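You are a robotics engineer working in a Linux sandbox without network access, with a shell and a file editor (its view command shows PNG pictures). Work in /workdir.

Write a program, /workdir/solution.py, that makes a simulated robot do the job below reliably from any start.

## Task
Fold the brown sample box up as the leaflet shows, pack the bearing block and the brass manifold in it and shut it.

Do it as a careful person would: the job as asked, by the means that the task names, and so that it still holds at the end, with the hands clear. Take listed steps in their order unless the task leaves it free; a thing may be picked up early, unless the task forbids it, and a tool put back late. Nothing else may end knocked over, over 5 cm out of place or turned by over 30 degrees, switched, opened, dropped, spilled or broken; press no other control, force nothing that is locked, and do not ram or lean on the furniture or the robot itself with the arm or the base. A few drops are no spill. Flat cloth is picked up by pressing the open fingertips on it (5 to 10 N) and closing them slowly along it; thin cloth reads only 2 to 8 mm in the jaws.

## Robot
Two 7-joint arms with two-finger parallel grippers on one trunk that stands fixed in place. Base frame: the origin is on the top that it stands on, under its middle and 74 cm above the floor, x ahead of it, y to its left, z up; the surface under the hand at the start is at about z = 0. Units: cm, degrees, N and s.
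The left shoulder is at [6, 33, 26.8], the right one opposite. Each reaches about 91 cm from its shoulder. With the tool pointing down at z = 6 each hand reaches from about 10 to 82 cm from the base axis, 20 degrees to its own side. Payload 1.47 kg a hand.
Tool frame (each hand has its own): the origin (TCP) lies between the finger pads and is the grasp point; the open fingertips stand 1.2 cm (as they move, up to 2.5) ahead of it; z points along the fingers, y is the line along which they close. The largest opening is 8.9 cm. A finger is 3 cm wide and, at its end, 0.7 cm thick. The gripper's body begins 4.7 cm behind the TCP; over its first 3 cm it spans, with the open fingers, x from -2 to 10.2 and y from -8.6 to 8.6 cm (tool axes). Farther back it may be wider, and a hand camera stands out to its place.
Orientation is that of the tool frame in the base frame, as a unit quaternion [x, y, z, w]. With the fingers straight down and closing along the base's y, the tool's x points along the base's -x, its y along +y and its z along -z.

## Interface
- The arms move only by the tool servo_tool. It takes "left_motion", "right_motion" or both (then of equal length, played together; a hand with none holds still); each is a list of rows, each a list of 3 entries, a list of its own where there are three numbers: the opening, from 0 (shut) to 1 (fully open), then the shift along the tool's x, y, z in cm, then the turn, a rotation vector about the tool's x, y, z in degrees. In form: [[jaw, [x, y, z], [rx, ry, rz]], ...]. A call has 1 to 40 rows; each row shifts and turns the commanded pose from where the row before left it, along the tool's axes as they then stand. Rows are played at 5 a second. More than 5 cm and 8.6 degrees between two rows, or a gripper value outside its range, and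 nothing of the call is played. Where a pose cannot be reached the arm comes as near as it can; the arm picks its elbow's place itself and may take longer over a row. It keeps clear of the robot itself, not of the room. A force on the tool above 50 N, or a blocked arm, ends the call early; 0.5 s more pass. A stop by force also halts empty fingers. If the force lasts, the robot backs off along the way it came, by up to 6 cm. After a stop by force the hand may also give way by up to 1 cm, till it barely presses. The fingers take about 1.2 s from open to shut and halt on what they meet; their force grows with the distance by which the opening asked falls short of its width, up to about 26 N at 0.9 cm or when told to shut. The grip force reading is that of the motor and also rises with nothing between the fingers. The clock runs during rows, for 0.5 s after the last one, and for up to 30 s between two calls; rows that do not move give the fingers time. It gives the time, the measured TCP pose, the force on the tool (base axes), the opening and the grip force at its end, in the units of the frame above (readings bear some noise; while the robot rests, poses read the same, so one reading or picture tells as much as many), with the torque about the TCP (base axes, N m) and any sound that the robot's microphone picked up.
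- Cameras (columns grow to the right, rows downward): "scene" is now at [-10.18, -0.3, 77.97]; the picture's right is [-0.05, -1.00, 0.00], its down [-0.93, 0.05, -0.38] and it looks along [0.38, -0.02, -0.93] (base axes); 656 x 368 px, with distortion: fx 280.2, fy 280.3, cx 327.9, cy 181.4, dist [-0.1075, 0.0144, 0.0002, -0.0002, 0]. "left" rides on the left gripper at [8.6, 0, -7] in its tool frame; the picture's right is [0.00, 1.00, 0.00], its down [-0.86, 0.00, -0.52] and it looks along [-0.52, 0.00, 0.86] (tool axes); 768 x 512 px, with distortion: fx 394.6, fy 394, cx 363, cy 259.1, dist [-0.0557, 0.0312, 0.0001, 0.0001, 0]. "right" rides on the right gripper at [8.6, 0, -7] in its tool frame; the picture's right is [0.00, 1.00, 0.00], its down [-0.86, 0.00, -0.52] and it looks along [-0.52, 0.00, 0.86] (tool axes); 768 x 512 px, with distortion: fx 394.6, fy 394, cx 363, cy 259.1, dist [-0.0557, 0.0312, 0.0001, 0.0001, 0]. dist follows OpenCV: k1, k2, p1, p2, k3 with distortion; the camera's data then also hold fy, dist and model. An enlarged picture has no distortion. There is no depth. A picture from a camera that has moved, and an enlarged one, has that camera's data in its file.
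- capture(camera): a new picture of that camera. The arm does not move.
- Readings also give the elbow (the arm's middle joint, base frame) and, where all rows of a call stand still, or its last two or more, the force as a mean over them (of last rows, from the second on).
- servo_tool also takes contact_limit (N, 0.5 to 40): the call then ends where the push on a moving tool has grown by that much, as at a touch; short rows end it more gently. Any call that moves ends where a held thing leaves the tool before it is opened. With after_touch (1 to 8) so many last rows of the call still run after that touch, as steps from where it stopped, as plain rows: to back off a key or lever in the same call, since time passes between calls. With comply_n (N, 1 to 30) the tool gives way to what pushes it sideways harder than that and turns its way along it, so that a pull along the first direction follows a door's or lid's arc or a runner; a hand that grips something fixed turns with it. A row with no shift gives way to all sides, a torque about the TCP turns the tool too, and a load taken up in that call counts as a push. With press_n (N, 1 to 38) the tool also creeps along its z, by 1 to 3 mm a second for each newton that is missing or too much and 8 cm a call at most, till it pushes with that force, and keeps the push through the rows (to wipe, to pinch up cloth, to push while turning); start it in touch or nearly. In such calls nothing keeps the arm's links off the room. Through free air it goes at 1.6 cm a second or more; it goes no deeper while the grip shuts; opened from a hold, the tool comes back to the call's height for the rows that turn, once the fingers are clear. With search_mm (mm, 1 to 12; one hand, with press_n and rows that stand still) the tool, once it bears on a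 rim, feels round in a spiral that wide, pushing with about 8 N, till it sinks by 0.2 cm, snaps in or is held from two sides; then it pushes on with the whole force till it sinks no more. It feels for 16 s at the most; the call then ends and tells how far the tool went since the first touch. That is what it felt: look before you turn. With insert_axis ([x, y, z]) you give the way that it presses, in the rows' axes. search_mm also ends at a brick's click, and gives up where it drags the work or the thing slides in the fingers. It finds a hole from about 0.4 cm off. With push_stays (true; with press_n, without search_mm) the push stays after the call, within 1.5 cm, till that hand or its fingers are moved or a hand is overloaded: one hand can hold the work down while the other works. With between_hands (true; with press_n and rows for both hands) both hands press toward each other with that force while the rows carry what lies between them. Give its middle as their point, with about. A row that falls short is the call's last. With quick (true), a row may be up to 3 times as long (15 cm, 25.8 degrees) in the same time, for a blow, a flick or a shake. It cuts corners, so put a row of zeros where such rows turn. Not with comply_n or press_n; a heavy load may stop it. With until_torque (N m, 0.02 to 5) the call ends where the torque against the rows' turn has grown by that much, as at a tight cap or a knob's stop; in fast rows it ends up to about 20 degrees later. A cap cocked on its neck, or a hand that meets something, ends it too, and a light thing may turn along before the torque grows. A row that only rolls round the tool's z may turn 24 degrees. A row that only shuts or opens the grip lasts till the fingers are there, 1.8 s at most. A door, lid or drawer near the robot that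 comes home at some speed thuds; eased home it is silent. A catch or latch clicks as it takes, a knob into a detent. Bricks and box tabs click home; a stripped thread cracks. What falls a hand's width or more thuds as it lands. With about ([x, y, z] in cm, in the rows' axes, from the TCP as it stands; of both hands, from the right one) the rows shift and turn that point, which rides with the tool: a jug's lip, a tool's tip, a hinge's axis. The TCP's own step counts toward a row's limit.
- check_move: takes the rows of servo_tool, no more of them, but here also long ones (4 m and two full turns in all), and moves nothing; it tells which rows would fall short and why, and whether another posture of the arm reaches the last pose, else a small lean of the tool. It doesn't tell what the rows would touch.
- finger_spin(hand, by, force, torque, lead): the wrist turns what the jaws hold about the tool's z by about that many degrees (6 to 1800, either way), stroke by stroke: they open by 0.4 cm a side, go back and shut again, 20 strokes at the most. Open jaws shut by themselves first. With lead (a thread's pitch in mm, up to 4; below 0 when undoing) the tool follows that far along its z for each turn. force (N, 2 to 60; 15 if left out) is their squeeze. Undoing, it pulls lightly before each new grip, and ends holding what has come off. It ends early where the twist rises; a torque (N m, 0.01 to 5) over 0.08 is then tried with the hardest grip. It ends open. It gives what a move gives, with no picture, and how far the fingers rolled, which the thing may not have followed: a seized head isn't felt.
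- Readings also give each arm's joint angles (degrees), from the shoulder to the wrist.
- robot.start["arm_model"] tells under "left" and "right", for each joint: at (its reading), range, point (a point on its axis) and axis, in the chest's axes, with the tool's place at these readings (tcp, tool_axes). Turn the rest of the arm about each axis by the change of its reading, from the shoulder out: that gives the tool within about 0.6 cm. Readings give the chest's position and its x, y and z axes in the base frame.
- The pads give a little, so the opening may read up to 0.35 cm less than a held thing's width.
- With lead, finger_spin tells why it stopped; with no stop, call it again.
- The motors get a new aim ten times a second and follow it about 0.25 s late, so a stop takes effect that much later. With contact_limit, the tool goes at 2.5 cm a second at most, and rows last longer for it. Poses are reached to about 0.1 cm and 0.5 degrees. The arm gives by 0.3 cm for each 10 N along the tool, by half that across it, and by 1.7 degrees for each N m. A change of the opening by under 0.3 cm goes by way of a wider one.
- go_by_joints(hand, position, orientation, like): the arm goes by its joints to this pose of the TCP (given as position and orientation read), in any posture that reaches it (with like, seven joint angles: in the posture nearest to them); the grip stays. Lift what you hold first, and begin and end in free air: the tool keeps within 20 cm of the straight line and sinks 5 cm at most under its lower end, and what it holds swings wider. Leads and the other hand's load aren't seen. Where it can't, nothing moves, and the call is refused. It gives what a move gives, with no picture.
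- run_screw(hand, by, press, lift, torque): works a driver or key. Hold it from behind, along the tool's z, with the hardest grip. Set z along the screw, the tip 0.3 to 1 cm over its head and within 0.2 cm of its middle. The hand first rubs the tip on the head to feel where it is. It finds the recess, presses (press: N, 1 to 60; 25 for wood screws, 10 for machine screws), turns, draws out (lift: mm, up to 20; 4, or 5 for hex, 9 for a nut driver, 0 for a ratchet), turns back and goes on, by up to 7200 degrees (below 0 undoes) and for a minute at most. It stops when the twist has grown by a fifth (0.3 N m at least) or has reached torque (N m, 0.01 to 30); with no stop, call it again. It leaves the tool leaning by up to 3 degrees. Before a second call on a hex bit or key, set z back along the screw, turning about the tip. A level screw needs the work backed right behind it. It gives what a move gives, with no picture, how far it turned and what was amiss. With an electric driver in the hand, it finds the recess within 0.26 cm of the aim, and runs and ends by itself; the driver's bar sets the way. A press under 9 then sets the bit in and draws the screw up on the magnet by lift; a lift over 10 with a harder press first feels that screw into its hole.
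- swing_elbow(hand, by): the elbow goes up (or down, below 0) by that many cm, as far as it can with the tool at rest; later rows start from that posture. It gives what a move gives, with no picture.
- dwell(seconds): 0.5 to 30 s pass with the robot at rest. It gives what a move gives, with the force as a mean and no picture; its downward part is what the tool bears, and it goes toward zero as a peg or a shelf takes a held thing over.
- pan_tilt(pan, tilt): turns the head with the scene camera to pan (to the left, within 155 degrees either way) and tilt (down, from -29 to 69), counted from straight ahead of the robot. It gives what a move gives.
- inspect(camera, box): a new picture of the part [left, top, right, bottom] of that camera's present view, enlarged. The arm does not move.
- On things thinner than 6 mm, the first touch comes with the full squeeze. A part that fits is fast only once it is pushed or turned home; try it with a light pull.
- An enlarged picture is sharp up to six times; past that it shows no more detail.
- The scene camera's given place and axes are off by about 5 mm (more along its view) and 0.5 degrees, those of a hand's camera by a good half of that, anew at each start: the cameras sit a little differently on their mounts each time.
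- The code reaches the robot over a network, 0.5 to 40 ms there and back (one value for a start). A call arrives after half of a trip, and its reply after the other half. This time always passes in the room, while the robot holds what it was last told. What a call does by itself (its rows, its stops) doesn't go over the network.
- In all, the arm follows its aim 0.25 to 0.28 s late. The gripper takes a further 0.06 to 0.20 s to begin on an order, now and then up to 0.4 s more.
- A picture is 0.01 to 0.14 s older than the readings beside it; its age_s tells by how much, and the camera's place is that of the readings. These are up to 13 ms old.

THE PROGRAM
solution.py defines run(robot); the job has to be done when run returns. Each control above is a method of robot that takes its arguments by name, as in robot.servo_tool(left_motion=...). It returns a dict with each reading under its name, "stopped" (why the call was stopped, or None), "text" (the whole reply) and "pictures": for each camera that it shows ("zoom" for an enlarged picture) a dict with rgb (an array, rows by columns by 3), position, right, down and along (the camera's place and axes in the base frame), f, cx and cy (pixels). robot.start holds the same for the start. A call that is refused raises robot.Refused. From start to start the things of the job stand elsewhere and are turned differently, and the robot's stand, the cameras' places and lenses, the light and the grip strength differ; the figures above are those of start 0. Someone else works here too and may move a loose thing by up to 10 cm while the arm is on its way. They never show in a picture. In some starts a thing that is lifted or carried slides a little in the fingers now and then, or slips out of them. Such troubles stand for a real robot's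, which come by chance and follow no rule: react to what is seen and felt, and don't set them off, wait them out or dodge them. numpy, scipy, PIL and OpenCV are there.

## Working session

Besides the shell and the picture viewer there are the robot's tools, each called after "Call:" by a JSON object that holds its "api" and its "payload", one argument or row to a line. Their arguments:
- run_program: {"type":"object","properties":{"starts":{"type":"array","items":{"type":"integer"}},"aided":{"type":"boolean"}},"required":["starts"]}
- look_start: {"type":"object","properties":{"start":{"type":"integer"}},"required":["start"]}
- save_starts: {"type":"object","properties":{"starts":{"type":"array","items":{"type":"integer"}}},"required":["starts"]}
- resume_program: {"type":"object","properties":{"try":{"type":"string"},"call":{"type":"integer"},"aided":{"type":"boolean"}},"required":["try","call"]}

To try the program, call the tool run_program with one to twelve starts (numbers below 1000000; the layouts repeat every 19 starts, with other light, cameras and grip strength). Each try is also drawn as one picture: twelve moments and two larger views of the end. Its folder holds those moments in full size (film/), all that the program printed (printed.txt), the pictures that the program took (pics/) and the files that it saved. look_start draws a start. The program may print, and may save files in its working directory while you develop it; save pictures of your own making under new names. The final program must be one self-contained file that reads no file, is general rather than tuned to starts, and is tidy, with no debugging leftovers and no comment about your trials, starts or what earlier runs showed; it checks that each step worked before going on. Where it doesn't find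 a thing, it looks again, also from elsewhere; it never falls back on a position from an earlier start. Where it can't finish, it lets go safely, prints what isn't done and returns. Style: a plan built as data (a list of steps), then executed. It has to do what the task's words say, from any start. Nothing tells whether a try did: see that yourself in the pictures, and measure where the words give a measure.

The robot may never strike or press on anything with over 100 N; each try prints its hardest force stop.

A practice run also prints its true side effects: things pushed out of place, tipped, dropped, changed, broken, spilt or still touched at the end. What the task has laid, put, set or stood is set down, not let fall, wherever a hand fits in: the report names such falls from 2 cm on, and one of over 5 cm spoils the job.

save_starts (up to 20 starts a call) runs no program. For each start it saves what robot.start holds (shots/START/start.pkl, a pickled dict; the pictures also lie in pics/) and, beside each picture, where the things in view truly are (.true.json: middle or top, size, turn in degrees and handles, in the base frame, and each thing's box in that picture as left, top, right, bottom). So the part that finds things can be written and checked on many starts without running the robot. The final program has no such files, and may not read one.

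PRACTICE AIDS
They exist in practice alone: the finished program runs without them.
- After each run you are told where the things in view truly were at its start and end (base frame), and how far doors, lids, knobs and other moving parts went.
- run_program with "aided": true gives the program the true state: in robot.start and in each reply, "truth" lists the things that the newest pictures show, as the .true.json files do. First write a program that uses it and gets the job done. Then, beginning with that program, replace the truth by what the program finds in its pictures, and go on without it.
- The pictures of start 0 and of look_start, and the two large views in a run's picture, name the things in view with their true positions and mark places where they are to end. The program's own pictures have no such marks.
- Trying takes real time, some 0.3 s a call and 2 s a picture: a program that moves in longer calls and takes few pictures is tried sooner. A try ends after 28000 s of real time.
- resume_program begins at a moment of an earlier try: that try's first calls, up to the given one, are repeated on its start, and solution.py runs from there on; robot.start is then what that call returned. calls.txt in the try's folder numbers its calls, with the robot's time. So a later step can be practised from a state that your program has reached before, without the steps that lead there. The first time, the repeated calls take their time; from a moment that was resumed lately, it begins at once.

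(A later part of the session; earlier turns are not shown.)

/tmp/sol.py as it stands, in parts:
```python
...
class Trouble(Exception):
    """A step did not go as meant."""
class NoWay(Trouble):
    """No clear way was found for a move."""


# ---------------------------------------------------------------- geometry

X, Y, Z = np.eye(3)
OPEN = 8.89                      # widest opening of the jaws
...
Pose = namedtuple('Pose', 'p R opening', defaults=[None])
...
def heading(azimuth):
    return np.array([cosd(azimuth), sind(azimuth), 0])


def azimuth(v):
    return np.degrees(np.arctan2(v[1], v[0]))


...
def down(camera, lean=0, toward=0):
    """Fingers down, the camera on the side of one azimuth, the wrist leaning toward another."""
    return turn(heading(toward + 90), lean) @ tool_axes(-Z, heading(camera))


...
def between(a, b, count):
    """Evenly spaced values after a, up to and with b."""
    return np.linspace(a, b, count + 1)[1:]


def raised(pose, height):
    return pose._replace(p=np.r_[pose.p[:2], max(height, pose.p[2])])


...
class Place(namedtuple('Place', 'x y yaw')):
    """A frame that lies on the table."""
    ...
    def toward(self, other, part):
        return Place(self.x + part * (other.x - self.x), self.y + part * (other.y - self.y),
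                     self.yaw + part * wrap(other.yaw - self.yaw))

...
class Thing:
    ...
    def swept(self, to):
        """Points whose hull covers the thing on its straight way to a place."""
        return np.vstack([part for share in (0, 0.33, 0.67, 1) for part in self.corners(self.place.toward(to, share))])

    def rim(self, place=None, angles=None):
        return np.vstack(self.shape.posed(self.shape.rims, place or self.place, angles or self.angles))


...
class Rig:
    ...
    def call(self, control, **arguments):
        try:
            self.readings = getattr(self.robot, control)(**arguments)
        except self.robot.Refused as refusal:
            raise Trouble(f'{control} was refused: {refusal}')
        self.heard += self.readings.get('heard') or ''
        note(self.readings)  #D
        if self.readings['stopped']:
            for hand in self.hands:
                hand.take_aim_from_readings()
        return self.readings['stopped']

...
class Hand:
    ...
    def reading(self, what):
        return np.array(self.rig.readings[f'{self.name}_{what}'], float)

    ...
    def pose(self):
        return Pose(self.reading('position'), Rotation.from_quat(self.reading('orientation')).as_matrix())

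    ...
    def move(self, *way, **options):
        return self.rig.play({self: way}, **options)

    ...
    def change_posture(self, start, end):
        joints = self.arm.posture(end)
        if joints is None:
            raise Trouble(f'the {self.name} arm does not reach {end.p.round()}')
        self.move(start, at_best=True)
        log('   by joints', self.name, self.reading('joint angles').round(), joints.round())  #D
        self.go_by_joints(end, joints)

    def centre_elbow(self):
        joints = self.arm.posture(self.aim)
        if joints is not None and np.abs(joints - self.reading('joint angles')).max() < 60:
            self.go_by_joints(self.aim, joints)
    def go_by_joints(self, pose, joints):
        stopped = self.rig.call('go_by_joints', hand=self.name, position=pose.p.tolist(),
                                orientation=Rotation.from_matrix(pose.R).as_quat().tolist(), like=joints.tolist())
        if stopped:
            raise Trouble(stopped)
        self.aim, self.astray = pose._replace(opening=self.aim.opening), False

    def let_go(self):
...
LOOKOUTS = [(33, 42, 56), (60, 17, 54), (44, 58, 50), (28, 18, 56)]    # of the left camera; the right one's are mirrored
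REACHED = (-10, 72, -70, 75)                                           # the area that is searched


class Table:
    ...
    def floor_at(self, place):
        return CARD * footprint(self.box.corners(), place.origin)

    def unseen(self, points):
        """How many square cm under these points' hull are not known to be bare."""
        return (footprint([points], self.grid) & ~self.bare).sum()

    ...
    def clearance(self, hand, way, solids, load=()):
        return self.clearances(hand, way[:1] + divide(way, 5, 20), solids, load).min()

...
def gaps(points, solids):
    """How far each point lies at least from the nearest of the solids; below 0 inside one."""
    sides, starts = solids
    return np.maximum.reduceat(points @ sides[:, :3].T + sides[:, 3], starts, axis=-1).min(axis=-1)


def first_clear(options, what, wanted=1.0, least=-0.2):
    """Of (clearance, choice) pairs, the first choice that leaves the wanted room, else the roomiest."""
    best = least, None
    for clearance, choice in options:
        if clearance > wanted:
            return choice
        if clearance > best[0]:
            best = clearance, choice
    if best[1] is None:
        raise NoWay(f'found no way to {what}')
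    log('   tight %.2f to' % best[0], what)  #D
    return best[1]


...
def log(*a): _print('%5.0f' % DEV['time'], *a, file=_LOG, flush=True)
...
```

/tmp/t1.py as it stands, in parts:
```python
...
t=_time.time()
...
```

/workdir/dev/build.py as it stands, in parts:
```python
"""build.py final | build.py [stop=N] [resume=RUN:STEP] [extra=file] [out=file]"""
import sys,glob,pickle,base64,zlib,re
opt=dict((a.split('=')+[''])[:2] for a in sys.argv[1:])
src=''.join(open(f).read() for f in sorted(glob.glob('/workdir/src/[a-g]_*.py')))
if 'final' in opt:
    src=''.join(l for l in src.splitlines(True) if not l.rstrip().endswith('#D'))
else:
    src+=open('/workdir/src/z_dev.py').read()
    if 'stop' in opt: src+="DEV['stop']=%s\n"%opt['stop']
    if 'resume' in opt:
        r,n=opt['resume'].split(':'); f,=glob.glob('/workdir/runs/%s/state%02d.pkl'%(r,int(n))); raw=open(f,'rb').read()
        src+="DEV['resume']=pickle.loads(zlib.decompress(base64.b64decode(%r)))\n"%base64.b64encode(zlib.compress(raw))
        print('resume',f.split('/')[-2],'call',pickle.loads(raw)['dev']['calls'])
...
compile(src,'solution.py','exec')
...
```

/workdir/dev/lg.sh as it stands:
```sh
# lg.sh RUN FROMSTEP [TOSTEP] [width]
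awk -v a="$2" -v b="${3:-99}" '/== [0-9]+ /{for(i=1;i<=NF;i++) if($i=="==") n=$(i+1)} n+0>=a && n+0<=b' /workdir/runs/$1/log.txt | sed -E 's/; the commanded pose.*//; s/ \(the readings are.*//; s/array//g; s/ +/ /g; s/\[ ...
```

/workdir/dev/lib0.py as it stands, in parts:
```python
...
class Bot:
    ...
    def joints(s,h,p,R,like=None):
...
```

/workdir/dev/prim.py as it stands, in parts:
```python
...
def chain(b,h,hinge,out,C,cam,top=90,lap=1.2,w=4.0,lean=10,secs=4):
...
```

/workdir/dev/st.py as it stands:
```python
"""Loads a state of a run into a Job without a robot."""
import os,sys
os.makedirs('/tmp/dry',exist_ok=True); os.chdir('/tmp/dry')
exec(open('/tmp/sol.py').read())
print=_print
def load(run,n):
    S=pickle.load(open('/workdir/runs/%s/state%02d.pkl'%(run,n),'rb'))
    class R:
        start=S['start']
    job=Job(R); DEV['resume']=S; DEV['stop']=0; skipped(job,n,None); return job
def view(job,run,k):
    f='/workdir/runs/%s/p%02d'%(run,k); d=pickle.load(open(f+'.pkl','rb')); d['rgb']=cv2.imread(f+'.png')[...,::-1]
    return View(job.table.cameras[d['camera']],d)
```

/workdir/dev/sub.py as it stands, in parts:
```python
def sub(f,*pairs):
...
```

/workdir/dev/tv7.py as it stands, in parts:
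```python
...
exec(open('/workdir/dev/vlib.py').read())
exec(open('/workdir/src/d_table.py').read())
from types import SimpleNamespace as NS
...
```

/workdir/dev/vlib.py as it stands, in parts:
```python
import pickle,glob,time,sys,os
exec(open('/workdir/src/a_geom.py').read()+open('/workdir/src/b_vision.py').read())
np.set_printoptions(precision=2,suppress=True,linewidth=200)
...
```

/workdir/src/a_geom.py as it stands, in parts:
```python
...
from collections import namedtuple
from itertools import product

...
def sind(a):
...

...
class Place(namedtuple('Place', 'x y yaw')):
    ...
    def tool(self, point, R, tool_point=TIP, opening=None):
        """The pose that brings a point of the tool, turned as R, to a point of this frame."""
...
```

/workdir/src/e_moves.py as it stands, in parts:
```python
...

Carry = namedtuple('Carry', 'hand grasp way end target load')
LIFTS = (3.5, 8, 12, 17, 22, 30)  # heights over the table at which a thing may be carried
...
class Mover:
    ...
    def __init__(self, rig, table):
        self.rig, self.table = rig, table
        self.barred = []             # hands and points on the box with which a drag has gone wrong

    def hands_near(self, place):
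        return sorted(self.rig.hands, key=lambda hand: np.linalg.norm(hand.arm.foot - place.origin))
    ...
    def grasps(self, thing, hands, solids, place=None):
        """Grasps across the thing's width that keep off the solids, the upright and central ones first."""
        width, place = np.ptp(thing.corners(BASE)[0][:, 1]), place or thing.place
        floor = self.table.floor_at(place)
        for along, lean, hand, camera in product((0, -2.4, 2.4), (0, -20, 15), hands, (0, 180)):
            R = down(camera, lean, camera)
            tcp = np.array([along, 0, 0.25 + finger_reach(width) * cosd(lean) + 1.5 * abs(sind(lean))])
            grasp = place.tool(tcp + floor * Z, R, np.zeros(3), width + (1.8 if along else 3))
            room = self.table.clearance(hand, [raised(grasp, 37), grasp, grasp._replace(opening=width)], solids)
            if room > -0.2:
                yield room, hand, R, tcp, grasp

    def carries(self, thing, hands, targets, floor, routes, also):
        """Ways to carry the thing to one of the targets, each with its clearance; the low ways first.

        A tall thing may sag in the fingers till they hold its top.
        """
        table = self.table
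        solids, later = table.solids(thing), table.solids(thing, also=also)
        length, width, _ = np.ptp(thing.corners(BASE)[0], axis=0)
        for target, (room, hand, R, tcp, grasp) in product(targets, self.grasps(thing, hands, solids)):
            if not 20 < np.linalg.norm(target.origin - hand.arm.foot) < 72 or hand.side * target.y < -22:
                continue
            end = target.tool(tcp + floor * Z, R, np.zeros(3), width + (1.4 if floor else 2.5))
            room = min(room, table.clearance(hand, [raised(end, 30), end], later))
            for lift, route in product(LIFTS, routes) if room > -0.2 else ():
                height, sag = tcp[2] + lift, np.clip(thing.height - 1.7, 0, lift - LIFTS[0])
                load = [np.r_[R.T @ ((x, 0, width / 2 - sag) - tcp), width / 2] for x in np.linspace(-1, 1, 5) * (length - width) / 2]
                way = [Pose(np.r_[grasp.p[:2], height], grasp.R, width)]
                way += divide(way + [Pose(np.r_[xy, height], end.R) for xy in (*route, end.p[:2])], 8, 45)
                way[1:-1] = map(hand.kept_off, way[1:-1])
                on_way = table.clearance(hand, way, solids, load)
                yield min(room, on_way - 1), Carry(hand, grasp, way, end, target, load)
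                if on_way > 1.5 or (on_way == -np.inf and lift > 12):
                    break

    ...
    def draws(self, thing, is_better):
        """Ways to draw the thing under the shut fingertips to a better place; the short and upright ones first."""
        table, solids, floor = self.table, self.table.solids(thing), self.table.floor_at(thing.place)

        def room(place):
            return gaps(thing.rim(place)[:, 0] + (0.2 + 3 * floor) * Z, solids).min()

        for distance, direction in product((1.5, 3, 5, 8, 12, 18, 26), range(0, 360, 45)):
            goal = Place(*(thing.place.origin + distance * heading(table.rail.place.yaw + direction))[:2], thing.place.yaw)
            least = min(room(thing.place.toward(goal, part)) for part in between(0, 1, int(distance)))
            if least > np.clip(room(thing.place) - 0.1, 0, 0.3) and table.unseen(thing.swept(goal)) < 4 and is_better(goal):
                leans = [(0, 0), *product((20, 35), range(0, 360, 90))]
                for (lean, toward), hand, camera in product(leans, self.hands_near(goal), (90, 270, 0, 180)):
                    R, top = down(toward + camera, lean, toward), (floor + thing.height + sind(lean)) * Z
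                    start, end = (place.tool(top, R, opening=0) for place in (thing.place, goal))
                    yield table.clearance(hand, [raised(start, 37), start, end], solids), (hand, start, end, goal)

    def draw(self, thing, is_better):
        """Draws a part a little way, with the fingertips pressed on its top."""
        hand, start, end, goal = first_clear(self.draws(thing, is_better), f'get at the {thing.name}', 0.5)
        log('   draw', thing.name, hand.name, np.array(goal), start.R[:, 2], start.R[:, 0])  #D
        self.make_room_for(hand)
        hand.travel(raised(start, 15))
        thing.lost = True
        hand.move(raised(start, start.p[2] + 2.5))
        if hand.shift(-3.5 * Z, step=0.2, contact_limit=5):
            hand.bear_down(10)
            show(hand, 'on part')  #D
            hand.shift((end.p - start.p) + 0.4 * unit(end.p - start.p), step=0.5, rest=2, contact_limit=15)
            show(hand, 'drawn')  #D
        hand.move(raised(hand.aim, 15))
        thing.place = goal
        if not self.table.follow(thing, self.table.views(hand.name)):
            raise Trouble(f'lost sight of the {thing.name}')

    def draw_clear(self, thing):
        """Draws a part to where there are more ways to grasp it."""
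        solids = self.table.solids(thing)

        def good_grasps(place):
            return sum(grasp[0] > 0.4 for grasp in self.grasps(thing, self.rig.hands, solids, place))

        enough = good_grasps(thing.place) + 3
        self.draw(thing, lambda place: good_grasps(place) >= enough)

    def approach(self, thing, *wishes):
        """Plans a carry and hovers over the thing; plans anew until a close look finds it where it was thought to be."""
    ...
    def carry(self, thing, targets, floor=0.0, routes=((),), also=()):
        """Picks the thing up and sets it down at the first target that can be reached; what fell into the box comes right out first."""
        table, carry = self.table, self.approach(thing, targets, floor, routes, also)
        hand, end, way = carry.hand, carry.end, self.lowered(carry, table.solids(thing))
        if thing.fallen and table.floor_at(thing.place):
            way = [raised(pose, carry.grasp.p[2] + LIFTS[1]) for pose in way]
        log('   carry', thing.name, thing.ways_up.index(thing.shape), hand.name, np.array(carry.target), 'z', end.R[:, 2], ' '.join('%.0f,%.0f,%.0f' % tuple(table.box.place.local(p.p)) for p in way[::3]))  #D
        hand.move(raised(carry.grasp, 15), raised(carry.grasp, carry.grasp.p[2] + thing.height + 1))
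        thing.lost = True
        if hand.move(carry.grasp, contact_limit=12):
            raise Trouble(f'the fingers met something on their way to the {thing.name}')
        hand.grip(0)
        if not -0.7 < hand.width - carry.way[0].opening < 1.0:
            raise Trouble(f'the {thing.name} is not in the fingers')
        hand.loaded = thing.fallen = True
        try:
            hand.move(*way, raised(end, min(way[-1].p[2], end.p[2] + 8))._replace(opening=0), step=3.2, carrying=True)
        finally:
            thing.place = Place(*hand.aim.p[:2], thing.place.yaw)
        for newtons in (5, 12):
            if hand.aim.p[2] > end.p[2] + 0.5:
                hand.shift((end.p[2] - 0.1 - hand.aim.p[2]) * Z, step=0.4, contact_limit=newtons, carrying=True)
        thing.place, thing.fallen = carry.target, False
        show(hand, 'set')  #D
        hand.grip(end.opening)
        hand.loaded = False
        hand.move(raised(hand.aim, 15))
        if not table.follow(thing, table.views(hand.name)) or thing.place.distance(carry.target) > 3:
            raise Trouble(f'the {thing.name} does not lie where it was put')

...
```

View /workdir/v/a.png

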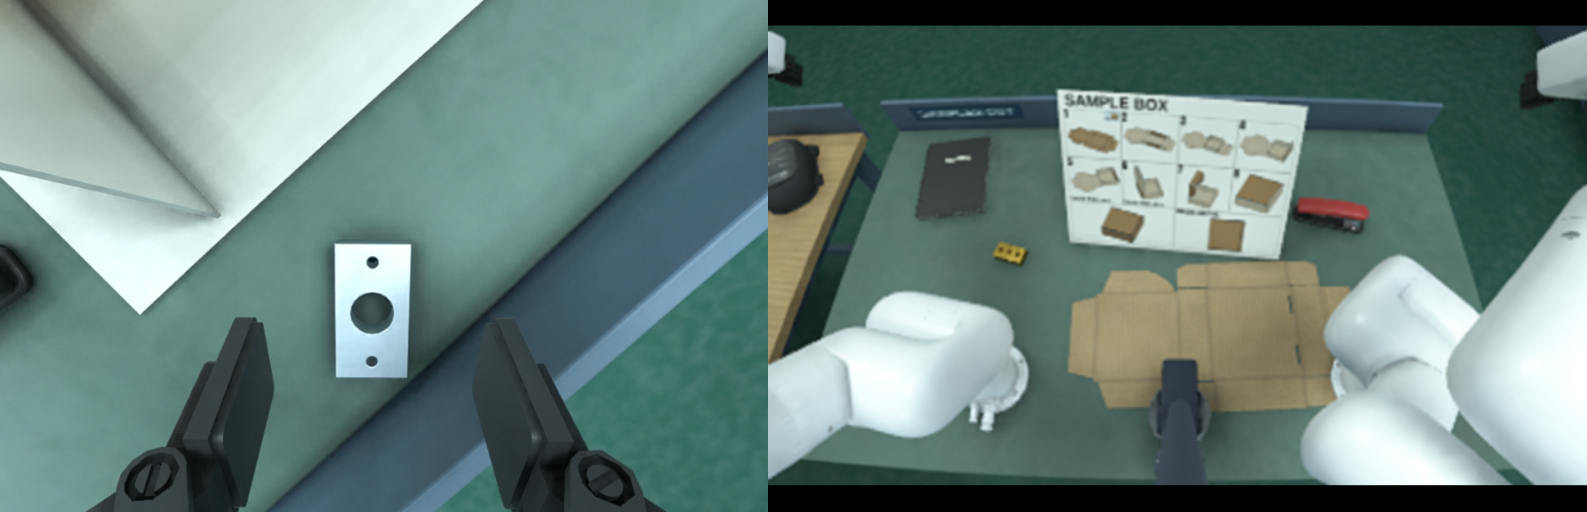

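```bash
cd /workdir; grep -h "true up" runs/092_*/log.txt | sed -E 's/.*\[//; s/\]//' | python -c "
import sys,numpy as np
a=np.array([[float(x) for x in l.split()] for l in sys.stdin]); print(len(a)); print(np.histogram(a[:,0],[0,.2,.25,.3,.35,.4,.45,.5,.6,1,9])); print(np.histogram(a[:,1],[0,.3,.5,.7,1,1.5,2,9])); print(a[a[:,1]>0.6])"; for r in runs/092_*; do awk '/== [0-9]+ /{for(i=1;i<=NF;i++) if($i=="==") n=$(i+1)} /true up/{gsub(/[\[\]]/,""); if ($6>0.6 || $5>0.45) print FILENAME, n, $0}' $r/log.txt; done; sh dev/lg.sh 092_start111 4 4 160 | head -30
```

```text
241
(array([ 0, 86, 65, 39, 20, 16,  7,  5,  3,  0]), array([0.  , 0.2 , 0.25, 0.3 , 0.35, 0.4 , 0.45, 0.5 , 0.6 , 1.  , 9.  ]))
(array([188,  52,   1,   0,   0,   0,   0]), array([0. , 0.3, 0.5, 0.7, 1. , 1.5, 2. , 9. ]))
[]
runs/092_start103/log.txt 1    30    true up left 0.47 0.14
runs/092_start103/log.txt 23  1040    true up right 0.52 0.44
runs/092_start103/log.txt 24  1066    true up right 0.46 0.32
runs/092_start104/log.txt 3    81    true up right 0.46 0.38
runs/092_start104/log.txt 6   279    true up left 0.68 0.12
runs/092_start104/log.txt 15   582    true up right 0.56 0.26
runs/092_start104/log.txt 20   832    true up right 0.56 0.21
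runs/092_start104/log.txt 25  1028    true up right 0.51 0.23
runs/092_start111/log.txt 6   386    true up left 0.48 0.24
runs/092_start111/log.txt 11   562    true up left 0.49 0.26
runs/092_start111/log.txt 15   744    true up right 0.75 0.08
runs/092_start111/log.txt 24  1153    true up right 0.79 0.  
runs/092_start111/log.txt 25  1184    true up right 0.52 0.16
runs/092_start96/log.txt 21   962    true up left 0.47 0.22
 176 == 4 fold up the near side wall call 125 real 388
 179 true up right [0.2 0.16]
 180 <35> box (26.2 -2.1 -0.2) err 0.04 0.12 -0.2 nw=2 sh 0.98
 180 <35> box (26.2 -2.1 -0.2) err 0.05 0.12 -0.2 sh 0.98
 188 bear r tip [26.27 -7.08 0.33] err [0.04 -0.02 0.13] F [-2 -2 7] w 0.01 [63 -2 -7 163 67 11 -10]
 190 bear r tip [26.27 -7.07 0.3] err [0.09 0.07 0.4] F [-1 -2 13] w 0.01 [63 -2 -7 163 69 10 -11]
 191 bear r tip [26.3 -7.09 0.3] err [0.17 0.11 0.69] F [-5 -5 25] w 0.01 [63 -2 -7 163 70 10 -12]
 193 bear r tip [26.3 -7.09 0.3] err [0.34 0.32 0.79] F [-1 0 23] w 0.01 [63 -2 -7 163 72 10 -14]
 194 bear r tip [26.3 -7.09 0.29] err [0.38 0.34 0.93] F [-2 -2 27] w 0.01 [63 -2 -7 163 72 10 -14]
 194 holds r tip [0.07 -5.01 0.29] err [0.38 0.34 0.93] F [-1 -2 27] w 0.01 [63 -2 -7 163 72 10 -14]
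 194 <36> box (26.3 -2.0 -0.1) err 0.10 0.19 -0.1 nw=4 sh 1.00
 194 <36> box (26.3 -2.0 -0.1) err 0.10 0.19 -0.1 sh 1.00
 199 touch 0.04 l tip [3.41 -0.04 0.19] err [0.58 -0.04 0.02] F [10 -1 5] w 4.19 [-25 -18 110 151 27 25 151]
 201 >> stopped in row 2 (right hand): F passed its limit at 50 N
 201 TROUBLE stopped in row 2 (right hand): F passed its limit at 50 N
 201 l tip [-11.94 -0.47 0.19] err [0. 0. 0.] F [0 -1 0] w 4.0 [-27 -17 111 151 26 25 151]
 201 r tip [0.09 -5.12 0.38] err [0. 0. 0.] F [0 -1 4] w 0.01 [63 -2 -7 163 72 10 -14]
 215 elbow l tip [13.87 -2.48 21.55] err [0.01 -0.02 -0.01] F [1 0 0] w 4.0 [67 -22 12 137 0 64 168]
 218 <38> box (26.6 -2.1 -0.9) err -0.03 0.10 0.1 sh 1.00
 218 <38> box (26.6 -2.1 -0.9) err -0.03 0.10 0.1 sh 1.00
 226 bear r tip [26.47 -7.24 0.37] err [-0.03 -0.14 0.17] F [-1 -1 4] w 0.01 [62 -2 -7 163 67 11 -10]
 227 bear r tip [26.45 -7.19 0.31] err [0.01 -0.05 0.41] F [-4 -6 16] w 0.01 [62 -2 -7 163 68 11 -10]
 229 bear r tip [26.46 -7.19 0.3] err [0.16 0.16 0.69] F [-3 -6 25] w 0.01 [62 -2 -7 163 70 10 -12]
 230 bear r tip [26.46 -7.19 0.3] err [0.26 0.36 0.81] F [-1 0 22] w 0.01 [62 -2 -7 163 72 10 -14]
 231 bear r tip [26.46 -7.19 0.29] err [0.31 0.37 0.95] F [-3 -2 30] w 0.01 [62 -2 -7 163 73 11 -15]
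 233 bear r tip [26.46 -7.19 0.3] err [0.43 0.44 0.95] F [-1 -1 28] w 0.01 [62 -2 -7 163 74 10 -16]
 233 holds r tip [-0.03 -5.09 0.3] err [0.42 0.45 0.95] F [-1 -1 28] w 0.01 [62 -2 -7 163 74 10 -16]
 233 <39> box (26.6 -2.0 -0.7) err 0.05 0.21 0.3 sh 1.00
 233 <39> box (26.6 -2.0 -0.7) err 0.05 0.21 0.3 sh 1.00
 238 touch 0.04 l tip [3.37 -0.09 0.2] err [0.54 -0.08 0.03] F [11 -1 0] w 4.23 [-34 -12 116 152 13 23 159]
```

```bash
cd /workdir; python - <<'E'
exec(open('dev/sub.py').read())
sub('c_arm.py','''        try:
            self.readings = getattr(self.robot, control)(**arguments)
        except self.robot.Refused as refusal:
            raise Trouble(f'{control} was refused: {refusal}')
''','''        try:
            self.readings = getattr(self.robot, control)(**arguments)
        except self.robot.Refused as refusal:
            raise Refusal(f'{control} was refused: {refusal}')
''',
'''        self.move(start, at_best=True)
        log('   by joints', self.name, self.reading('joint angles').round(), joints.round())  #D
        self.go_by_joints(end, joints)
''','''        self.move(start, at_best=True)
        log('   by joints', self.name, self.reading('joint angles').round(), joints.round())  #D
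        if not self.go_by_joints(end, joints):
            self.move(Pose(self.arm.foot + (30, 0, 40), down(azimuth(self.aim.R[:, 0]))), at_best=True)
            if not self.go_by_joints(end, joints):
                raise Trouble(f'the {self.name} arm finds no way to {end.p.round()}')
''',
'''        stopped = self.rig.call('go_by_joints', hand=self.name, position=pose.p.tolist(),
                                orientation=Rotation.from_matrix(pose.R).as_quat().tolist(), like=joints.tolist())
        if stopped:
            raise Trouble(stopped)
        self.aim, self.astray = pose._replace(opening=self.aim.opening), False
''','''        """Returns whether the robot found a way."""
        try:
            stopped = self.rig.call('go_by_joints', hand=self.name, position=pose.p.tolist(),
                                    orientation=Rotation.from_matrix(pose.R).as_quat().tolist(), like=joints.tolist())
        except Refusal:
            log('   REFUSED by joints', self.name)  #D
            return False
        if stopped:
            raise Trouble(stopped)
        self.aim, self.astray = pose._replace(opening=self.aim.opening), False
        return True
''')
sub('a_geom.py','''    """No clear way was found for a move."""
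''','''    """No clear way was found for a move."""


class Refusal(Trouble):
    """The robot refused a call and did not move."""
''')
sub('e_moves.py',"Carry = namedtuple('Carry', 'hand grasp way end target load')","Carry = namedtuple('Carry', 'hand grasp room way end target load')",
'''        self.barred = []             # hands and points on the box with which a drag has gone wrong
''','''        self.barred = []             # hands and points on the box with which a drag has gone wrong
        self.least = TIGHT           # room that a grasp has to leave; more once the hand has met something
''',
'''            if room > -0.2:
                yield room, hand, R, tcp, grasp
''','''            if room > self.least:
                yield room, hand, R, tcp, grasp
''',
'''            room = min(room, table.clearance(hand, [raised(end, 30), end], later))
            for lift, route in product(LIFTS, routes) if room > -0.2 else ():
''','''            at_end = table.clearance(hand, [raised(end, 30), end], later)
            for lift, route in product(LIFTS, routes) if at_end > TIGHT else ():
''',
"yield min(room, on_way - 1), Carry(hand, grasp, way, end, target, load)","yield min(room, at_end, on_way - 1), Carry(hand, grasp, room, way, end, target, load)",
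'''        if hand.move(carry.grasp, contact_limit=12):
            raise''','''        if hand.move(carry.grasp, contact_limit=12):
            self.least = min(carry.room + 0.5, 0.8) if carry.room < 0.8 else self.least
            raise''',
'''        hand.loaded = thing.fallen = True
''','''        hand.loaded, thing.fallen, self.least = True, True, TIGHT
''')
sub('d_table.py',"def first_clear(options, what, wanted=1.0, least=-0.2):","def first_clear(options, what, wanted=1.0):","    best = least, None\n","    best = TIGHT, None\n",
'''REACHED = (-10, 72, -70, 75)                                           # the area that is searched
''','''REACHED = (-10, 72, -70, 75)                                           # the area that is searched
TIGHT = -0.2                                                           # the least clearance of the arm's generous model
''')
E
python dev/build.py out=/tmp/sol.py; cat > /tmp/t105.py <<'E'
exec(open('/workdir/dev/st.py').read())
import time
job=load('092_start105',1); t=job.table; m=job.mover; th=t.block
th.place=Place(59.8,-10.2,-46.1)
print([(round(g[0],2),g[1].name,g[3].round(1),g[2][:,2].round(2),g[2][:,0].round(1)) for g in m.grasps(th,job.rig.hands,t.solids(th))])
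m.least=0.48
solids=t.solids(th)
def good(place): return sum(g[0]>0.4 for g in m.grasps(th,job.rig.hands,solids,place))
t0=time.time(); enough=good(th.place)+3
hand,start,end,goal=first_clear(m.draws(th,lambda p: good(p)>=enough),'x',0.5); print(hand.name,goal,start.R[:,2],time.time()-t0)
print(open('/tmp/dry/log.txt').read()[-300:])
E
python /tmp/t105.py
```

```text
1984 lines
[(np.float64(-0.07), 'right', array([-2.4,  0. ,  3. ]), array([-0.34,  0.  , -0.94]), array([-0.9,  0. ,  0.3]))]Traceback (most recent call last):
  File "/tmp/t105.py", line 10, in <module>
    hand,start,end,goal=first_clear(m.draws(th,lambda p: good(p)>=enough),'x',0.5); print(hand.name,goal,start.R[:,2],time.time()-t0)
                        ~~~~~~~~~~~^^^^^^^^^^^^^^^^^^^^^^^^^^^^^^^^^^^^^^^^^^^^^^^
  File "<string>", line 922, in first_clear
NoWay: found no way to x
```

```bash
cd /workdir; cat > /tmp/t105.py <<'E'
exec(open('/workdir/dev/st.py').read())
import time
job=load('092_start105',1); t=job.table; m=job.mover; th=t.block
th.place=Place(59.8,-10.2,-46.1)
m.least=0.48
solids=t.solids(th)
def good(place): return sum(g[0]>0.4 for g in m.grasps(th,job.rig.hands,solids,place))
def room(place): return gaps(th.rim(place)[:, 0] + 0.2 * Z, solids).min()
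print(room(th.place))
for d,dr in product((1.5,3,5,8,12,18,26),(180,225,270,90)):
    goal = Place(*(th.place.origin + d * heading(t.rail.place.yaw + dr))[:2], th.place.yaw)
    print(d,dr,'room %.1f'%min(room(th.place.toward(goal, part)) for part in between(0, 1, int(d))),'unseen',t.unseen(th.swept(goal)),'good',good(goal))
c=[(round(r,2),o[0].name,o[1].R[:,2].round(1),o[1].R[:,0].round(1),np.array(o[3]).round()) for r,o in m.draws(th,lambda p: good(p)>=3)]
print(len(c)); c.sort(key=lambda e:-e[0]); print(*c[:8],sep='\n')
E
python /tmp/t105.py
```

```text
1.2139848828660718
1.5 180 room 2.7 unseen 0 good 1
1.5 225 room 2.3 unseen 0 good 1
1.5 270 room 1.2 unseen 0 good 0
1.5 90 room 1.2 unseen 0 good 0
3 180 room 2.2 unseen 0 good 1
3 225 room 1.9 unseen 0 good 1
3 270 room 1.2 unseen 0 good 0
3 90 room 1.2 unseen 0 good 0
5 180 room 0.5 unseen 0 good 1
5 225 room 1.9 unseen 0 good 1
5 270 room 1.2 unseen 0 good 0
5 90 room 1.2 unseen 0 good 0
8 180 room -0.2 unseen 0 good 0
8 225 room 0.3 unseen 0 good 1
8 270 room 1.2 unseen 0 good 0
8 90 room 1.2 unseen 0 good 0
12 180 room -0.2 unseen 0 good 0
12 225 room -0.1 unseen 0 good 0
12 270 room 1.2 unseen 0 good 0
12 90 room 1.2 unseen 0 good 0
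18 180 room -0.2 unseen 0 good 0
18 225 room -0.1 unseen 0 good 0
18 270 room 1.2 unseen 0 good 1
18 90 room 1.2 unseen 0 good 0
26 180 room -0.2 unseen 0 good 0
26 225 room -0.2 unseen 0 good 0
26 270 room 1.2 unseen 0 good 3
26 90 room 1.2 unseen 0 good 0
72
(np.float64(-0.28), 'right', array([-0.2,  0.2, -0.9]), array([-0.7,  0.7,  0.3]), array([ 60., -36., -46.]))
(np.float64(-0.36), 'right', array([-0.2,  0.2, -0.9]), array([0.7, 0.7, 0. ]), array([ 60., -36., -46.]))
(np.float64(-0.36), 'right', array([-0.2,  0.2, -0.9]), array([-0.7, -0.7,  0. ]), array([ 60., -36., -46.]))
(np.float64(-0.89), 'right', array([-0.2,  0.2, -0.9]), array([ 0.7, -0.7, -0.3]), array([ 60., -36., -46.]))
(np.float64(-1.04), 'right', array([ 0.,  0., -1.]), array([0.7, 0.7, 0. ]), array([ 60., -36., -46.]))
(np.float64(-1.04), 'right', array([ 0.,  0., -1.]), array([-0.7, -0.7,  0. ]), array([ 60., -36., -46.]))
(np.float64(-1.04), 'right', array([ 0.,  0., -1.]), array([ 0.7, -0.7,  0. ]), array([ 60., -36., -46.]))
(np.float64(-1.04), 'right', array([ 0.,  0., -1.]), array([-0.7,  0.7,  0. ]), array([ 60., -36., -46.]))
```

```bash
cd /workdir; python - <<'E'
exec(open('dev/sub.py').read())
sub('e_moves.py','''                leans = [(0, 0), *product((20, 35), range(0, 360, 90))]
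                for (lean, toward), hand, camera in product(leans, self.hands_near(goal), (90, 270, 0, 180)):
                    R, top = down(toward + camera, lean, toward), (floor + thing.height + sind(lean)) * Z
                    start, end = (place.tool(top, R, opening=0) for place in (thing.place, goal))
''','''                leans = product((0, 20, 35), table.rail.place.yaw - goal.yaw + np.arange(0, 360, 45))
                for (lean, toward), hand, camera in product(leans, self.hands_near(goal), (90, 270, 0, 180)):
                    if lean or camera == 90:
                        R, top = down(toward + camera, lean, toward), (floor + thing.height + sind(lean)) * Z
                        start, end = (place.tool(top, R, opening=0) for place in (thing.place, goal))
    ''',
'''        enough = good_grasps(thing.place) + 3
        self.draw(thing, lambda place: good_grasps(place) >= enough)
''','''        now = good_grasps(thing.place)
        self.draw(thing, chain.from_iterable(self.draws(thing, lambda place: good_grasps(place) >= now + more) for more in (3, 1)))
''',
'''    def draw(self, thing, is_better):''','''    def draw(self, thing, draws):''',
"first_clear(self.draws(thing, is_better), f'get at","first_clear(draws, f'get at")
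sub('a_geom.py','from itertools import product','from itertools import chain, product')
E
grep -n "self.draw(\|\.draw(\|draws(" src/*.py; sed -n '/def draws/,/def approach/p' src/e_moves.py
```

```text
src/e_moves.py:69:    def draws(self, thing, is_better):
src/e_moves.py:113:        self.draw(thing, chain.from_iterable(self.draws(thing, lambda place: good_grasps(place) >= now + more) for more in (3, 1)))
    def draws(self, thing, is_better):
        """Ways to draw the thing under the shut fingertips to a better place; the short and upright ones first."""
        table, solids, floor = self.table, self.table.solids(thing), self.table.floor_at(thing.place)

        def room(place):
            return gaps(thing.rim(place)[:, 0] + (0.2 + 3 * floor) * Z, solids).min()

        for distance, direction in product((1.5, 3, 5, 8, 12, 18, 26), range(0, 360, 45)):
            goal = Place(*(thing.place.origin + distance * heading(table.rail.place.yaw + direction))[:2], thing.place.yaw)
            least = min(room(thing.place.toward(goal, part)) for part in between(0, 1, int(distance)))
            if least > np.clip(room(thing.place) - 0.1, 0, 0.3) and table.unseen(thing.swept(goal)) < 4 and is_better(goal):
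                leans = product((0, 20, 35), table.rail.place.yaw - goal.yaw + np.arange(0, 360, 45))
                for (lean, toward), hand, camera in product(leans, self.hands_near(goal), (90, 270, 0, 180)):
                    if lean or camera == 90:
                        R, top = down(toward + camera, lean, toward), (floor + thing.height + sind(lean)) * Z
                        start, end = (place.tool(top, R, opening=0) for place in (thing.place, goal))
                        yield table.clearance(hand, [raised(start, 37), start, end], solids), (hand, start, end, goal)

    def draw(self, thing, draws):
        """Draws a part a little way, with the fingertips pressed on its top."""
        hand, start, end, goal = first_clear(draws, f'get at the {thing.name}', 0.5)
        log('   draw', thing.name, hand.name, np.array(goal), start.R[:, 2], start.R[:, 0])  #D
        self.make_room_for(hand)
        hand.travel(raised(start, 15))
        thing.lost = True
        hand.move(raised(start, start.p[2] + 2.5))
        if hand.shift(-3.5 * Z, step=0.2, contact_limit=5):
            hand.bear_down(10)
            show(hand, 'on part')  #D
            hand.shift((end.p - start.p) + 0.4 * unit(end.p - start.p), step=0.5, rest=2, contact_limit=15)
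            show(hand, 'drawn')  #D
        hand.move(raised(hand.aim, 15))
        thing.place = goal
        if not self.table.follow(thing, self.table.views(hand.name)):
            raise Trouble(f'lost sight of the {thing.name}')

    def draw_clear(self, thing):
        """Draws a part to where there are more ways to grasp it."""
        solids = self.table.solids(thing)

        def good_grasps(place):
            return sum(grasp[0] > 0.4 for grasp in self.grasps(thing, self.rig.hands, solids, place))

        now = good_grasps(thing.place)
        self.draw(thing, chain.from_iterable(self.draws(thing, lambda place: good_grasps(place) >= now + more) for more in (3, 1)))

    def approach(self, thing, *wishes):
```

```bash
cd /workdir; python - <<'E'
exec(open('dev/sub.py').read())
s=open('src/e_moves.py').read()
a=s.index('    def draws(self'); b=s.index("        log('   draw'")
s=s[:a]+'''    def draws(self, thing):
        """Ways to draw a part under the shut fingertips to where it can be grasped in more ways; the short and upright ones first."""
        table, solids, floor = self.table, self.table.solids(thing), self.table.floor_at(thing.place)
        directions = table.rail.place.yaw + np.arange(0, 360, 45)
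        turns = [down(toward + camera, lean, toward) for lean, toward, camera
                 in product((0, 20, 35), directions - thing.place.yaw, (90, 270, 0, 180)) if lean or camera == 90]

        def room(place):
            return gaps(thing.rim(place)[:, 0] + (0.2 + 3 * floor) * Z, solids).min()

        @cache
        def good_grasps(place):
            return sum(grasp[0] > 0.4 for grasp in self.grasps(thing, self.rig.hands, solids, place))

        for more, distance, direction in product((3, 1), (1.5, 3, 5, 8, 12, 18, 26), directions):
            goal = Place(*(thing.place.origin + distance * heading(direction))[:2], thing.place.yaw)
            least = min(room(thing.place.toward(goal, part)) for part in between(0, 1, int(distance)))
            free = least > np.clip(room(thing.place) - 0.1, 0, 0.3) and table.unseen(thing.swept(goal)) < 4
            if free and good_grasps(goal) >= good_grasps(thing.place) + more:
                for R, hand in product(turns, self.hands_near(goal)):
                    top = (floor + thing.height + np.hypot(*R[:2, 2])) * Z
                    start, end = (place.tool(top, R, opening=0) for place in (thing.place, goal))
                    yield table.clearance(hand, [raised(start, 37), start, end], solids), (hand, start, end, goal)

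    def draw_clear(self, thing):
        """Draws a part a little way, with the fingertips pressed on its top."""
        hand, start, end, goal = first_clear(self.draws(thing), f'get at the {thing.name}', 0.5)
'''+s[b:]
a=s.rindex('    def draw_clear(self'); b=s.index('    def approach(self')
s=s[:a]+s[b:]
open('src/e_moves.py','w').write(s)
sub('a_geom.py','from itertools import chain, product','from functools import cache\nfrom itertools import product')
E
python dev/build.py out=/tmp/sol.py; cat > /tmp/t105.py <<'E'
exec(open('/workdir/dev/st.py').read())
import time
job=load('092_start105',1); t=job.table; m=job.mover; th=t.block
for pl in (Place(59.8,-10.2,-46.1),Place(59.3,-10.3,-46.1),Place(58.3,-4,-46.1),Place(58.3,0,20),Place(58.3,2,90),Place(57,0,0),Place(57,-8,0)):
    th.place=pl; m.least=0.48; t0=time.time()
    print(pl,[round(g[0],1) for g in m.grasps(th,job.rig.hands,t.solids(th))],end=' ')
    try:
        hand,start,end,goal=first_clear(m.draws(th),'x',0.5); print(hand.name,np.array(goal),start.R[:,2],start.R[:,0],'%.1f'%(time.time()-t0))
    except Trouble as e: print(e,'%.1f'%(time.time()-t0))
print(open('/tmp/dry/log.txt').read()[-300:])
E
python /tmp/t105.py
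```

```text
1982 lines
Place(x=59.8, y=-10.2, yaw=-46.1) [] right [ 59.79 -36.2  -46.1 ] [ 0.    0.34 -0.94] [-0.   -0.94 -0.34] 27.5
Place(x=59.3, y=-10.3, yaw=-46.1) [] right [ 59.29 -36.3  -46.1 ] [ 0.    0.57 -0.82] [-0.   -0.82 -0.57] 27.6
Place(x=58.3, y=-4, yaw=-46.1) [] found no way to x 25.3
Place(x=58.3, y=0, yaw=20) [] found no way to x 17.7
Place(x=58.3, y=2, yaw=90) [] found no way to x 13.7
Place(x=57, y=0, yaw=0) [] found no way to x 13.7
Place(x=57, y=-8, yaw=0) [] right [ 56.99 -34.     0.  ] [-0.24  0.24 -0.94] [ 0.71  0.71 -0.  ] 11.7
   26    tight 0.29 to x
   26    tight 0.11 to x
```

```bash
cd /workdir; python dev/build.py stop=3
```

```text
1983 lines
```

Call:
{"api": "run_program", "payload": {
  "starts": [105,124,143,128],
  "aided": true
}}

```text
start 105: the program ran to its end; ended at 222 s after 119 calls; force stops 0; side effects: none; picture: runs/093_start105/film.png
truly, at the start (base frame, cm): brown sample box middle [15.3, -13.6, 0.2], turned 2.0 degrees; bearing block middle [59.3, -10.3, 0.9], turned 134.0 degrees; brown sample box inside top [15.3, -13.4, 0.3], turned 2.0 degrees; brass manifold middle [30.4, 34.0, 0.9], turned 74.0 degrees; leaflet middle [41.2, 0.6, 13.3], turned -95.0 degrees; stapler arm middle [39.5, -30.9, 4.1], turned to -0.0 degrees (shut 0.0, open 9.0); stapler middle [39.5, -31.0, 1.6], turned 77.0 degrees; brown sample box right front ear middle [27.1, -23.9, 0.2], turned to -0.0 degrees (shut 90.0, open 0.0); brown sample box right lid wing middle [24.7, 8.5, 0.2], turned to 0.0 degrees (shut 90.0, open 0.0); brown sample box right back ear middle [26.2, -2.4, 0.2], turned to 0.0 degrees (shut 90.0, open 0.0); brown sample box right side middle [26.7, -13.1, 0.2], turned to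 -0.0 degrees (shut 90.0, open 0.0); brown sample box inner wall middle [16.0, -30.6, 0.2], turned to -0.0 degrees (shut 90.0, open 0.0); brown sample box wall top middle [15.9, -27.6, 0.2], turned to -0.0 degrees (shut 90.0, open 0.0); brown sample box front wall middle [15.7, -24.5, 0.2], turned to -0.0 degrees (shut 90.0, open 0.0); brown sample box lid middle [14.4, 7.7, 0.2], turned to 0.0 degrees (shut 90.0, open 0.0)
truly, at the end (base frame, cm): brown sample box middle [15.3, -13.6, 0.2], turned 2.0 degrees; bearing block middle [58.1, -34.0, 0.9], turned 134.0 degrees; brown sample box inside top [15.3, -13.4, 0.3], turned 2.0 degrees; brass manifold middle [30.0, 42.1, 0.9], turned 73.0 degrees; notebook middle [50.0, 51.0, 0.7], turned -82.0 degrees; brown sample box lid flap middle [14.0, 17.6, 0.2], turned to 0.0 degrees (shut 90.0, open 0.0); brown sample box right lid wing middle [24.7, 8.5, 0.2], turned to 0.0 degrees (shut 90.0, open 0.0); brown sample box lid middle [14.4, 7.7, 0.2], turned to 0.0 degrees (shut 90.0, open 0.0); stapler arm middle [41.8, -34.2, 4.1], turned to -0.0 degrees (shut 0.0, open 9.0)
truly, parts that move: stapler arm turns from 0 (shut) to 9 (open) degrees: -0 at the start, -0 to -0 on the way, -0 at the end; brown sample box right front ear turns from 90 (shut) to 0 (open) degrees: -0 at the start, -0 to -0 on the way, -0 at the end; brown sample box right lid wing turns from 90 (shut) to 0 (open) degrees: 0 at the start, 0 to 0 on the way, 0 at the end; brown sample box right back ear turns from 90 (shut) to 0 (open) degrees: 0 at the start, 0 to 0 on the way, 0 at the end; brown sample box right side turns from 90 (shut) to 0 (open) degrees: -0 at the start, -0 to -0 on the way, -0 at the end; brown sample box inner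 wall turns from 90 (shut) to 0 (open) degrees: -0 at the start, -0 to -0 on the way, -0 at the end; brown sample box wall top turns from 90 (shut) to 0 (open) degrees: -0 at the start, -0 to -0 on the way, -0 at the end; brown sample box front wall turns from 90 (shut) to 0 (open) degrees: -0 at the start, -0 to -0 on the way, -0 at the end

start 124: the program ran to its end; ended at 179 s after 101 calls; force stops 0; side effects: none; picture: runs/093_start124/film.png
truly, at the start (base frame, cm): brown sample box middle [15.3, -13.6, 0.2], turned 2.0 degrees; brown sample box inside top [15.3, -13.4, 0.3], turned 2.0 degrees; brass manifold middle [30.4, 34.0, 0.9], turned 74.0 degrees; stapler arm middle [39.5, -30.9, 4.1], turned to -0.0 degrees (shut 0.0, open 9.0); stapler middle [39.5, -31.0, 1.6], turned 77.0 degrees; leaflet middle [41.2, 0.6, 13.3], turned -95.0 degrees; brown sample box right front ear middle [27.1, -23.9, 0.2], turned to -0.0 degrees (shut 90.0, open 0.0); brown sample box right side middle [26.7, -13.1, 0.2], turned to -0.0 degrees (shut 90.0, open 0.0); brown sample box right lid wing middle [24.7, 8.5, 0.2], turned to 0.0 degrees (shut 90.0, open 0.0); brown sample box front wall middle [15.7, -24.5, 0.2], turned to -0.0 degrees (shut 90.0, open 0.0); brown sample box right back ear middle [26.2, -2.4, 0.2], turned to 0.0 degrees (shut 90.0, open 0.0); brown sample box wall top middle [15.9, -27.6, 0.2], turned to -0.0 degrees (shut 90.0, open 0.0); brown sample box inner wall middle [16.0, -30.6, 0.2], turned to -0.0 degrees (shut 90.0, open 0.0); brown sample box back wall middle [14.8, -2.7, 0.2], turned to -0.0 degrees (shut 90.0, open 0.0); brown sample box lid flap middle [14.0, 17.6, 0.2], turned to 0.0 degrees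 (shut 90.0, open 0.0); brown sample box lid middle [14.4, 7.7, 0.2], turned to 0.0 degrees (shut 90.0, open 0.0)
truly, at the end (base frame, cm): brown sample box middle [15.3, -13.6, 0.2], turned 2.0 degrees; bearing block middle [58.1, -34.1, 0.9], turned 134.0 degrees; brown sample box inside top [15.3, -13.4, 0.3], turned 2.0 degrees; brass manifold middle [30.2, 42.4, 0.9], turned 74.0 degrees; notebook middle [50.0, 51.0, 0.7], turned -82.0 degrees; brown sample box lid flap middle [14.0, 17.6, 0.2], turned to 0.0 degrees (shut 90.0, open 0.0); brown sample box right lid wing middle [24.7, 8.5, 0.2], turned to 0.0 degrees (shut 90.0, open 0.0); brown sample box lid middle [14.4, 7.7, 0.2], turned to 0.0 degrees (shut 90.0, open 0.0); stapler arm middle [38.6, -33.6, 4.1], turned to -0.0 degrees (shut 0.0, open 9.0)
truly, parts that move: stapler arm turns from 0 (shut) to 9 (open) degrees: -0 at the start, -0 to -0 on the way, -0 at the end; brown sample box right front ear turns from 90 (shut) to 0 (open) degrees: -0 at the start, -0 to -0 on the way, -0 at the end; brown sample box right side turns from 90 (shut) to 0 (open) degrees: -0 at the start, -0 to -0 on the way, -0 at the end; brown sample box right lid wing turns from 90 (shut) to 0 (open) degrees: 0 at the start, 0 to 0 on the way, 0 at the end; brown sample box front wall turns from 90 (shut) to 0 (open) degrees: -0 at the start, -0 to -0 on the way, -0 at the end; brown sample box right back ear turns from 90 (shut) to 0 (open) degrees: 0 at the start, 0 to 0 on the way, 0 at the end; brown sample box wall top turns from 90 (shut) to 0 (open) degrees: -0 at the start, -0 to -0 on the way, -0 at the end; brown sample box inner wall turns from 90 (shut) to 0 (open) degrees: -0 at the start, -0 to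 -0 on the way, -0 at the end

start 143: the program ran to its end; ended at 129 s after 76 calls; force stops 0; side effects: none; picture: runs/093_start143/film.png
truly, at the start (base frame, cm): brown sample box middle [15.3, -13.6, 0.2], turned 2.0 degrees; brown sample box inside top [15.3, -13.4, 0.3], turned 2.0 degrees; brass manifold middle [30.4, 34.0, 0.9], turned 74.0 degrees; leaflet middle [41.2, 0.6, 13.3], turned -95.0 degrees; stapler arm middle [39.5, -30.9, 4.1], turned to -0.0 degrees (shut 0.0, open 9.0); stapler middle [39.5, -31.0, 1.6], turned 77.0 degrees; brown sample box right front ear middle [27.1, -23.9, 0.2], turned to -0.0 degrees (shut 90.0, open 0.0); brown sample box right side middle [26.7, -13.1, 0.2], turned to -0.0 degrees (shut 90.0, open 0.0); brown sample box right back ear middle [26.2, -2.4, 0.2], turned to 0.0 degrees (shut 90.0, open 0.0); brown sample box front wall middle [15.7, -24.5, 0.2], turned to -0.0 degrees (shut 90.0, open 0.0); brown sample box wall top middle [15.9, -27.6, 0.2], turned to -0.0 degrees (shut 90.0, open 0.0); brown sample box right lid wing middle [24.7, 8.5, 0.2], turned to 0.0 degrees (shut 90.0, open 0.0); brown sample box inner wall middle [16.0, -30.6, 0.2], turned to -0.0 degrees (shut 90.0, open 0.0); brown sample box back wall middle [14.8, -2.7, 0.2], turned to -0.0 degrees (shut 90.0, open 0.0); brown sample box left front ear middle [4.3, -24.8, 0.2], turned to -0.0 degrees (shut 90.0, open 0.0); brown sample box lid middle [14.4, 7.7, 0.2], turned to 0.0 degrees (shut 90.0, open 0.0)
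truly, at the end (base frame, cm): brown sample box middle [15.3, -13.6, 0.2], turned 2.0 degrees; bearing block middle [58.1, -34.1, 0.9], turned 134.0 degrees; brown sample box inside top [15.3, -13.4, 0.3], turned 2.0 degrees; brass manifold middle [30.0, 42.1, 0.9], turned 74.0 degrees; notebook middle [50.0, 51.0, 0.7], turned -82.0 degrees; brown sample box lid flap middle [14.0, 17.6, 0.2], turned to 0.0 degrees (shut 90.0, open 0.0); brown sample box right lid wing middle [24.7, 8.5, 0.2], turned to 0.0 degrees (shut 90.0, open 0.0); brown sample box lid middle [14.4, 7.7, 0.2], turned to 0.0 degrees (shut 90.0, open 0.0); stapler arm middle [41.9, -34.1, 4.1], turned to -0.0 degrees (shut 0.0, open 9.0)
truly, parts that move: stapler arm turns from 0 (shut) to 9 (open) degrees: -0 at the start, -0 to -0 on the way, -0 at the end; brown sample box right front ear turns from 90 (shut) to 0 (open) degrees: -0 at the start, -0 to -0 on the way, -0 at the end; brown sample box right side turns from 90 (shut) to 0 (open) degrees: -0 at the start, -0 to -0 on the way, -0 at the end; brown sample box right back ear turns from 90 (shut) to 0 (open) degrees: 0 at the start, 0 to 0 on the way, 0 at the end; brown sample box front wall turns from 90 (shut) to 0 (open) degrees: -0 at the start, -0 to -0 on the way, -0 at the end; brown sample box wall top turns from 90 (shut) to 0 (open) degrees: -0 at the start, -0 to -0 on the way, -0 at the end; brown sample box right lid wing turns from 90 (shut) to 0 (open) degrees: 0 at the start, 0 to 0 on the way, 0 at the end; brown sample box inner wall turns from 90 (shut) to 0 (open) degrees: -0 at the start, -0 to -0 on the way, -0 at the end

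start 128: the program ran to its end; ended at 126 s after 75 calls; force stops 0; side effects: none; picture: runs/093_start128/film.png
truly, at the start (base frame, cm): brown sample box middle [9.9, -17.8, 0.2], turned 3.0 degrees; bearing block middle [56.5, -15.1, 0.9], turned 87.0 degrees; brown sample box inside top [9.9, -17.7, 0.3], turned 3.0 degrees; brass manifold middle [26.5, 24.6, 0.9], turned -21.0 degrees; stapler arm middle [39.5, -40.9, 4.1], turned to -0.0 degrees (shut 0.0, open 9.0); stapler middle [39.5, -41.0, 1.6], turned 77.0 degrees; leaflet middle [38.6, -6.1, 13.3], turned -101.0 degrees; brown sample box right front ear middle [21.9, -27.9, 0.2], turned to -0.0 degrees (shut 90.0, open 0.0); brown sample box right side middle [21.3, -17.2, 0.2], turned to -0.0 degrees (shut 90.0, open 0.0); brown sample box right back ear middle [20.6, -6.4, 0.2], turned to 0.0 degrees (shut 90.0, open 0.0); brown sample box wall top middle [10.7, -31.8, 0.2], turned to -0.0 degrees (shut 90.0, open 0.0); brown sample box inner wall middle [10.9, -34.9, 0.2], turned to -0.0 degrees (shut 90.0, open 0.0); brown sample box front wall middle [10.5, -28.7, 0.2], turned to -0.0 degrees (shut 90.0, open 0.0); notebook middle [50.0, 41.0, 0.7], turned -82.0 degrees; brown sample box right lid wing middle [18.9, 4.4, 0.2], turned to 0.0 degrees (shut 90.0, open 0.0)
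truly, at the end (base frame, cm): brown sample box middle [9.9, -17.8, 0.2], turned 3.0 degrees; bearing block middle [56.1, -36.2, 0.9], turned 133.0 degrees; brown sample box inside top [9.9, -17.7, 0.3], turned 3.0 degrees; brass manifold middle [29.6, 40.1, 0.9], turned -22.0 degrees; notebook middle [50.0, 41.0, 0.7], turned -82.0 degrees; brown sample box lid flap middle [8.1, 13.4, 0.2], turned to 0.0 degrees (shut 90.0, open 0.0); stapler arm middle [39.5, -40.9, 4.1], turned to -0.0 degrees (shut 0.0, open 9.0); brown sample box right lid wing middle [18.9, 4.4, 0.2], turned to 0.0 degrees (shut 90.0, open 0.0); stapler middle [39.5, -41.0, 1.6], turned 77.0 degrees; brown sample box lid middle [8.7, 3.5, 0.2], turned to 0.0 degrees (shut 90.0, open 0.0)
truly, parts that move: stapler arm turns from 0 (shut) to 9 (open) degrees: -0 at the start, -0 to -0 on the way, -0 at the end; brown sample box right front ear turns from 90 (shut) to 0 (open) degrees: -0 at the start, -0 to -0 on the way, -0 at the end; brown sample box right side turns from 90 (shut) to 0 (open) degrees: -0 at the start, -0 to -0 on the way, -0 at the end; brown sample box right back ear turns from 90 (shut) to 0 (open) degrees: 0 at the start, 0 to 0 on the way, 0 at the end; brown sample box wall top turns from 90 (shut) to 0 (open) degrees: -0 at the start, -0 to -0 on the way, -0 at the end; brown sample box inner wall turns from 90 (shut) to 0 (open) degrees: -0 at the start, -0 to -0 on the way, -0 at the end; brown sample box front wall turns from 90 (shut) to 0 (open) degrees: -0 at the start, -0 to -0 on the way, -0 at the end; brown sample box right lid wing turns from 90 (shut) to 0 (open) degrees: 0 at the start, 0 to 0 on the way, 0 at the end
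```

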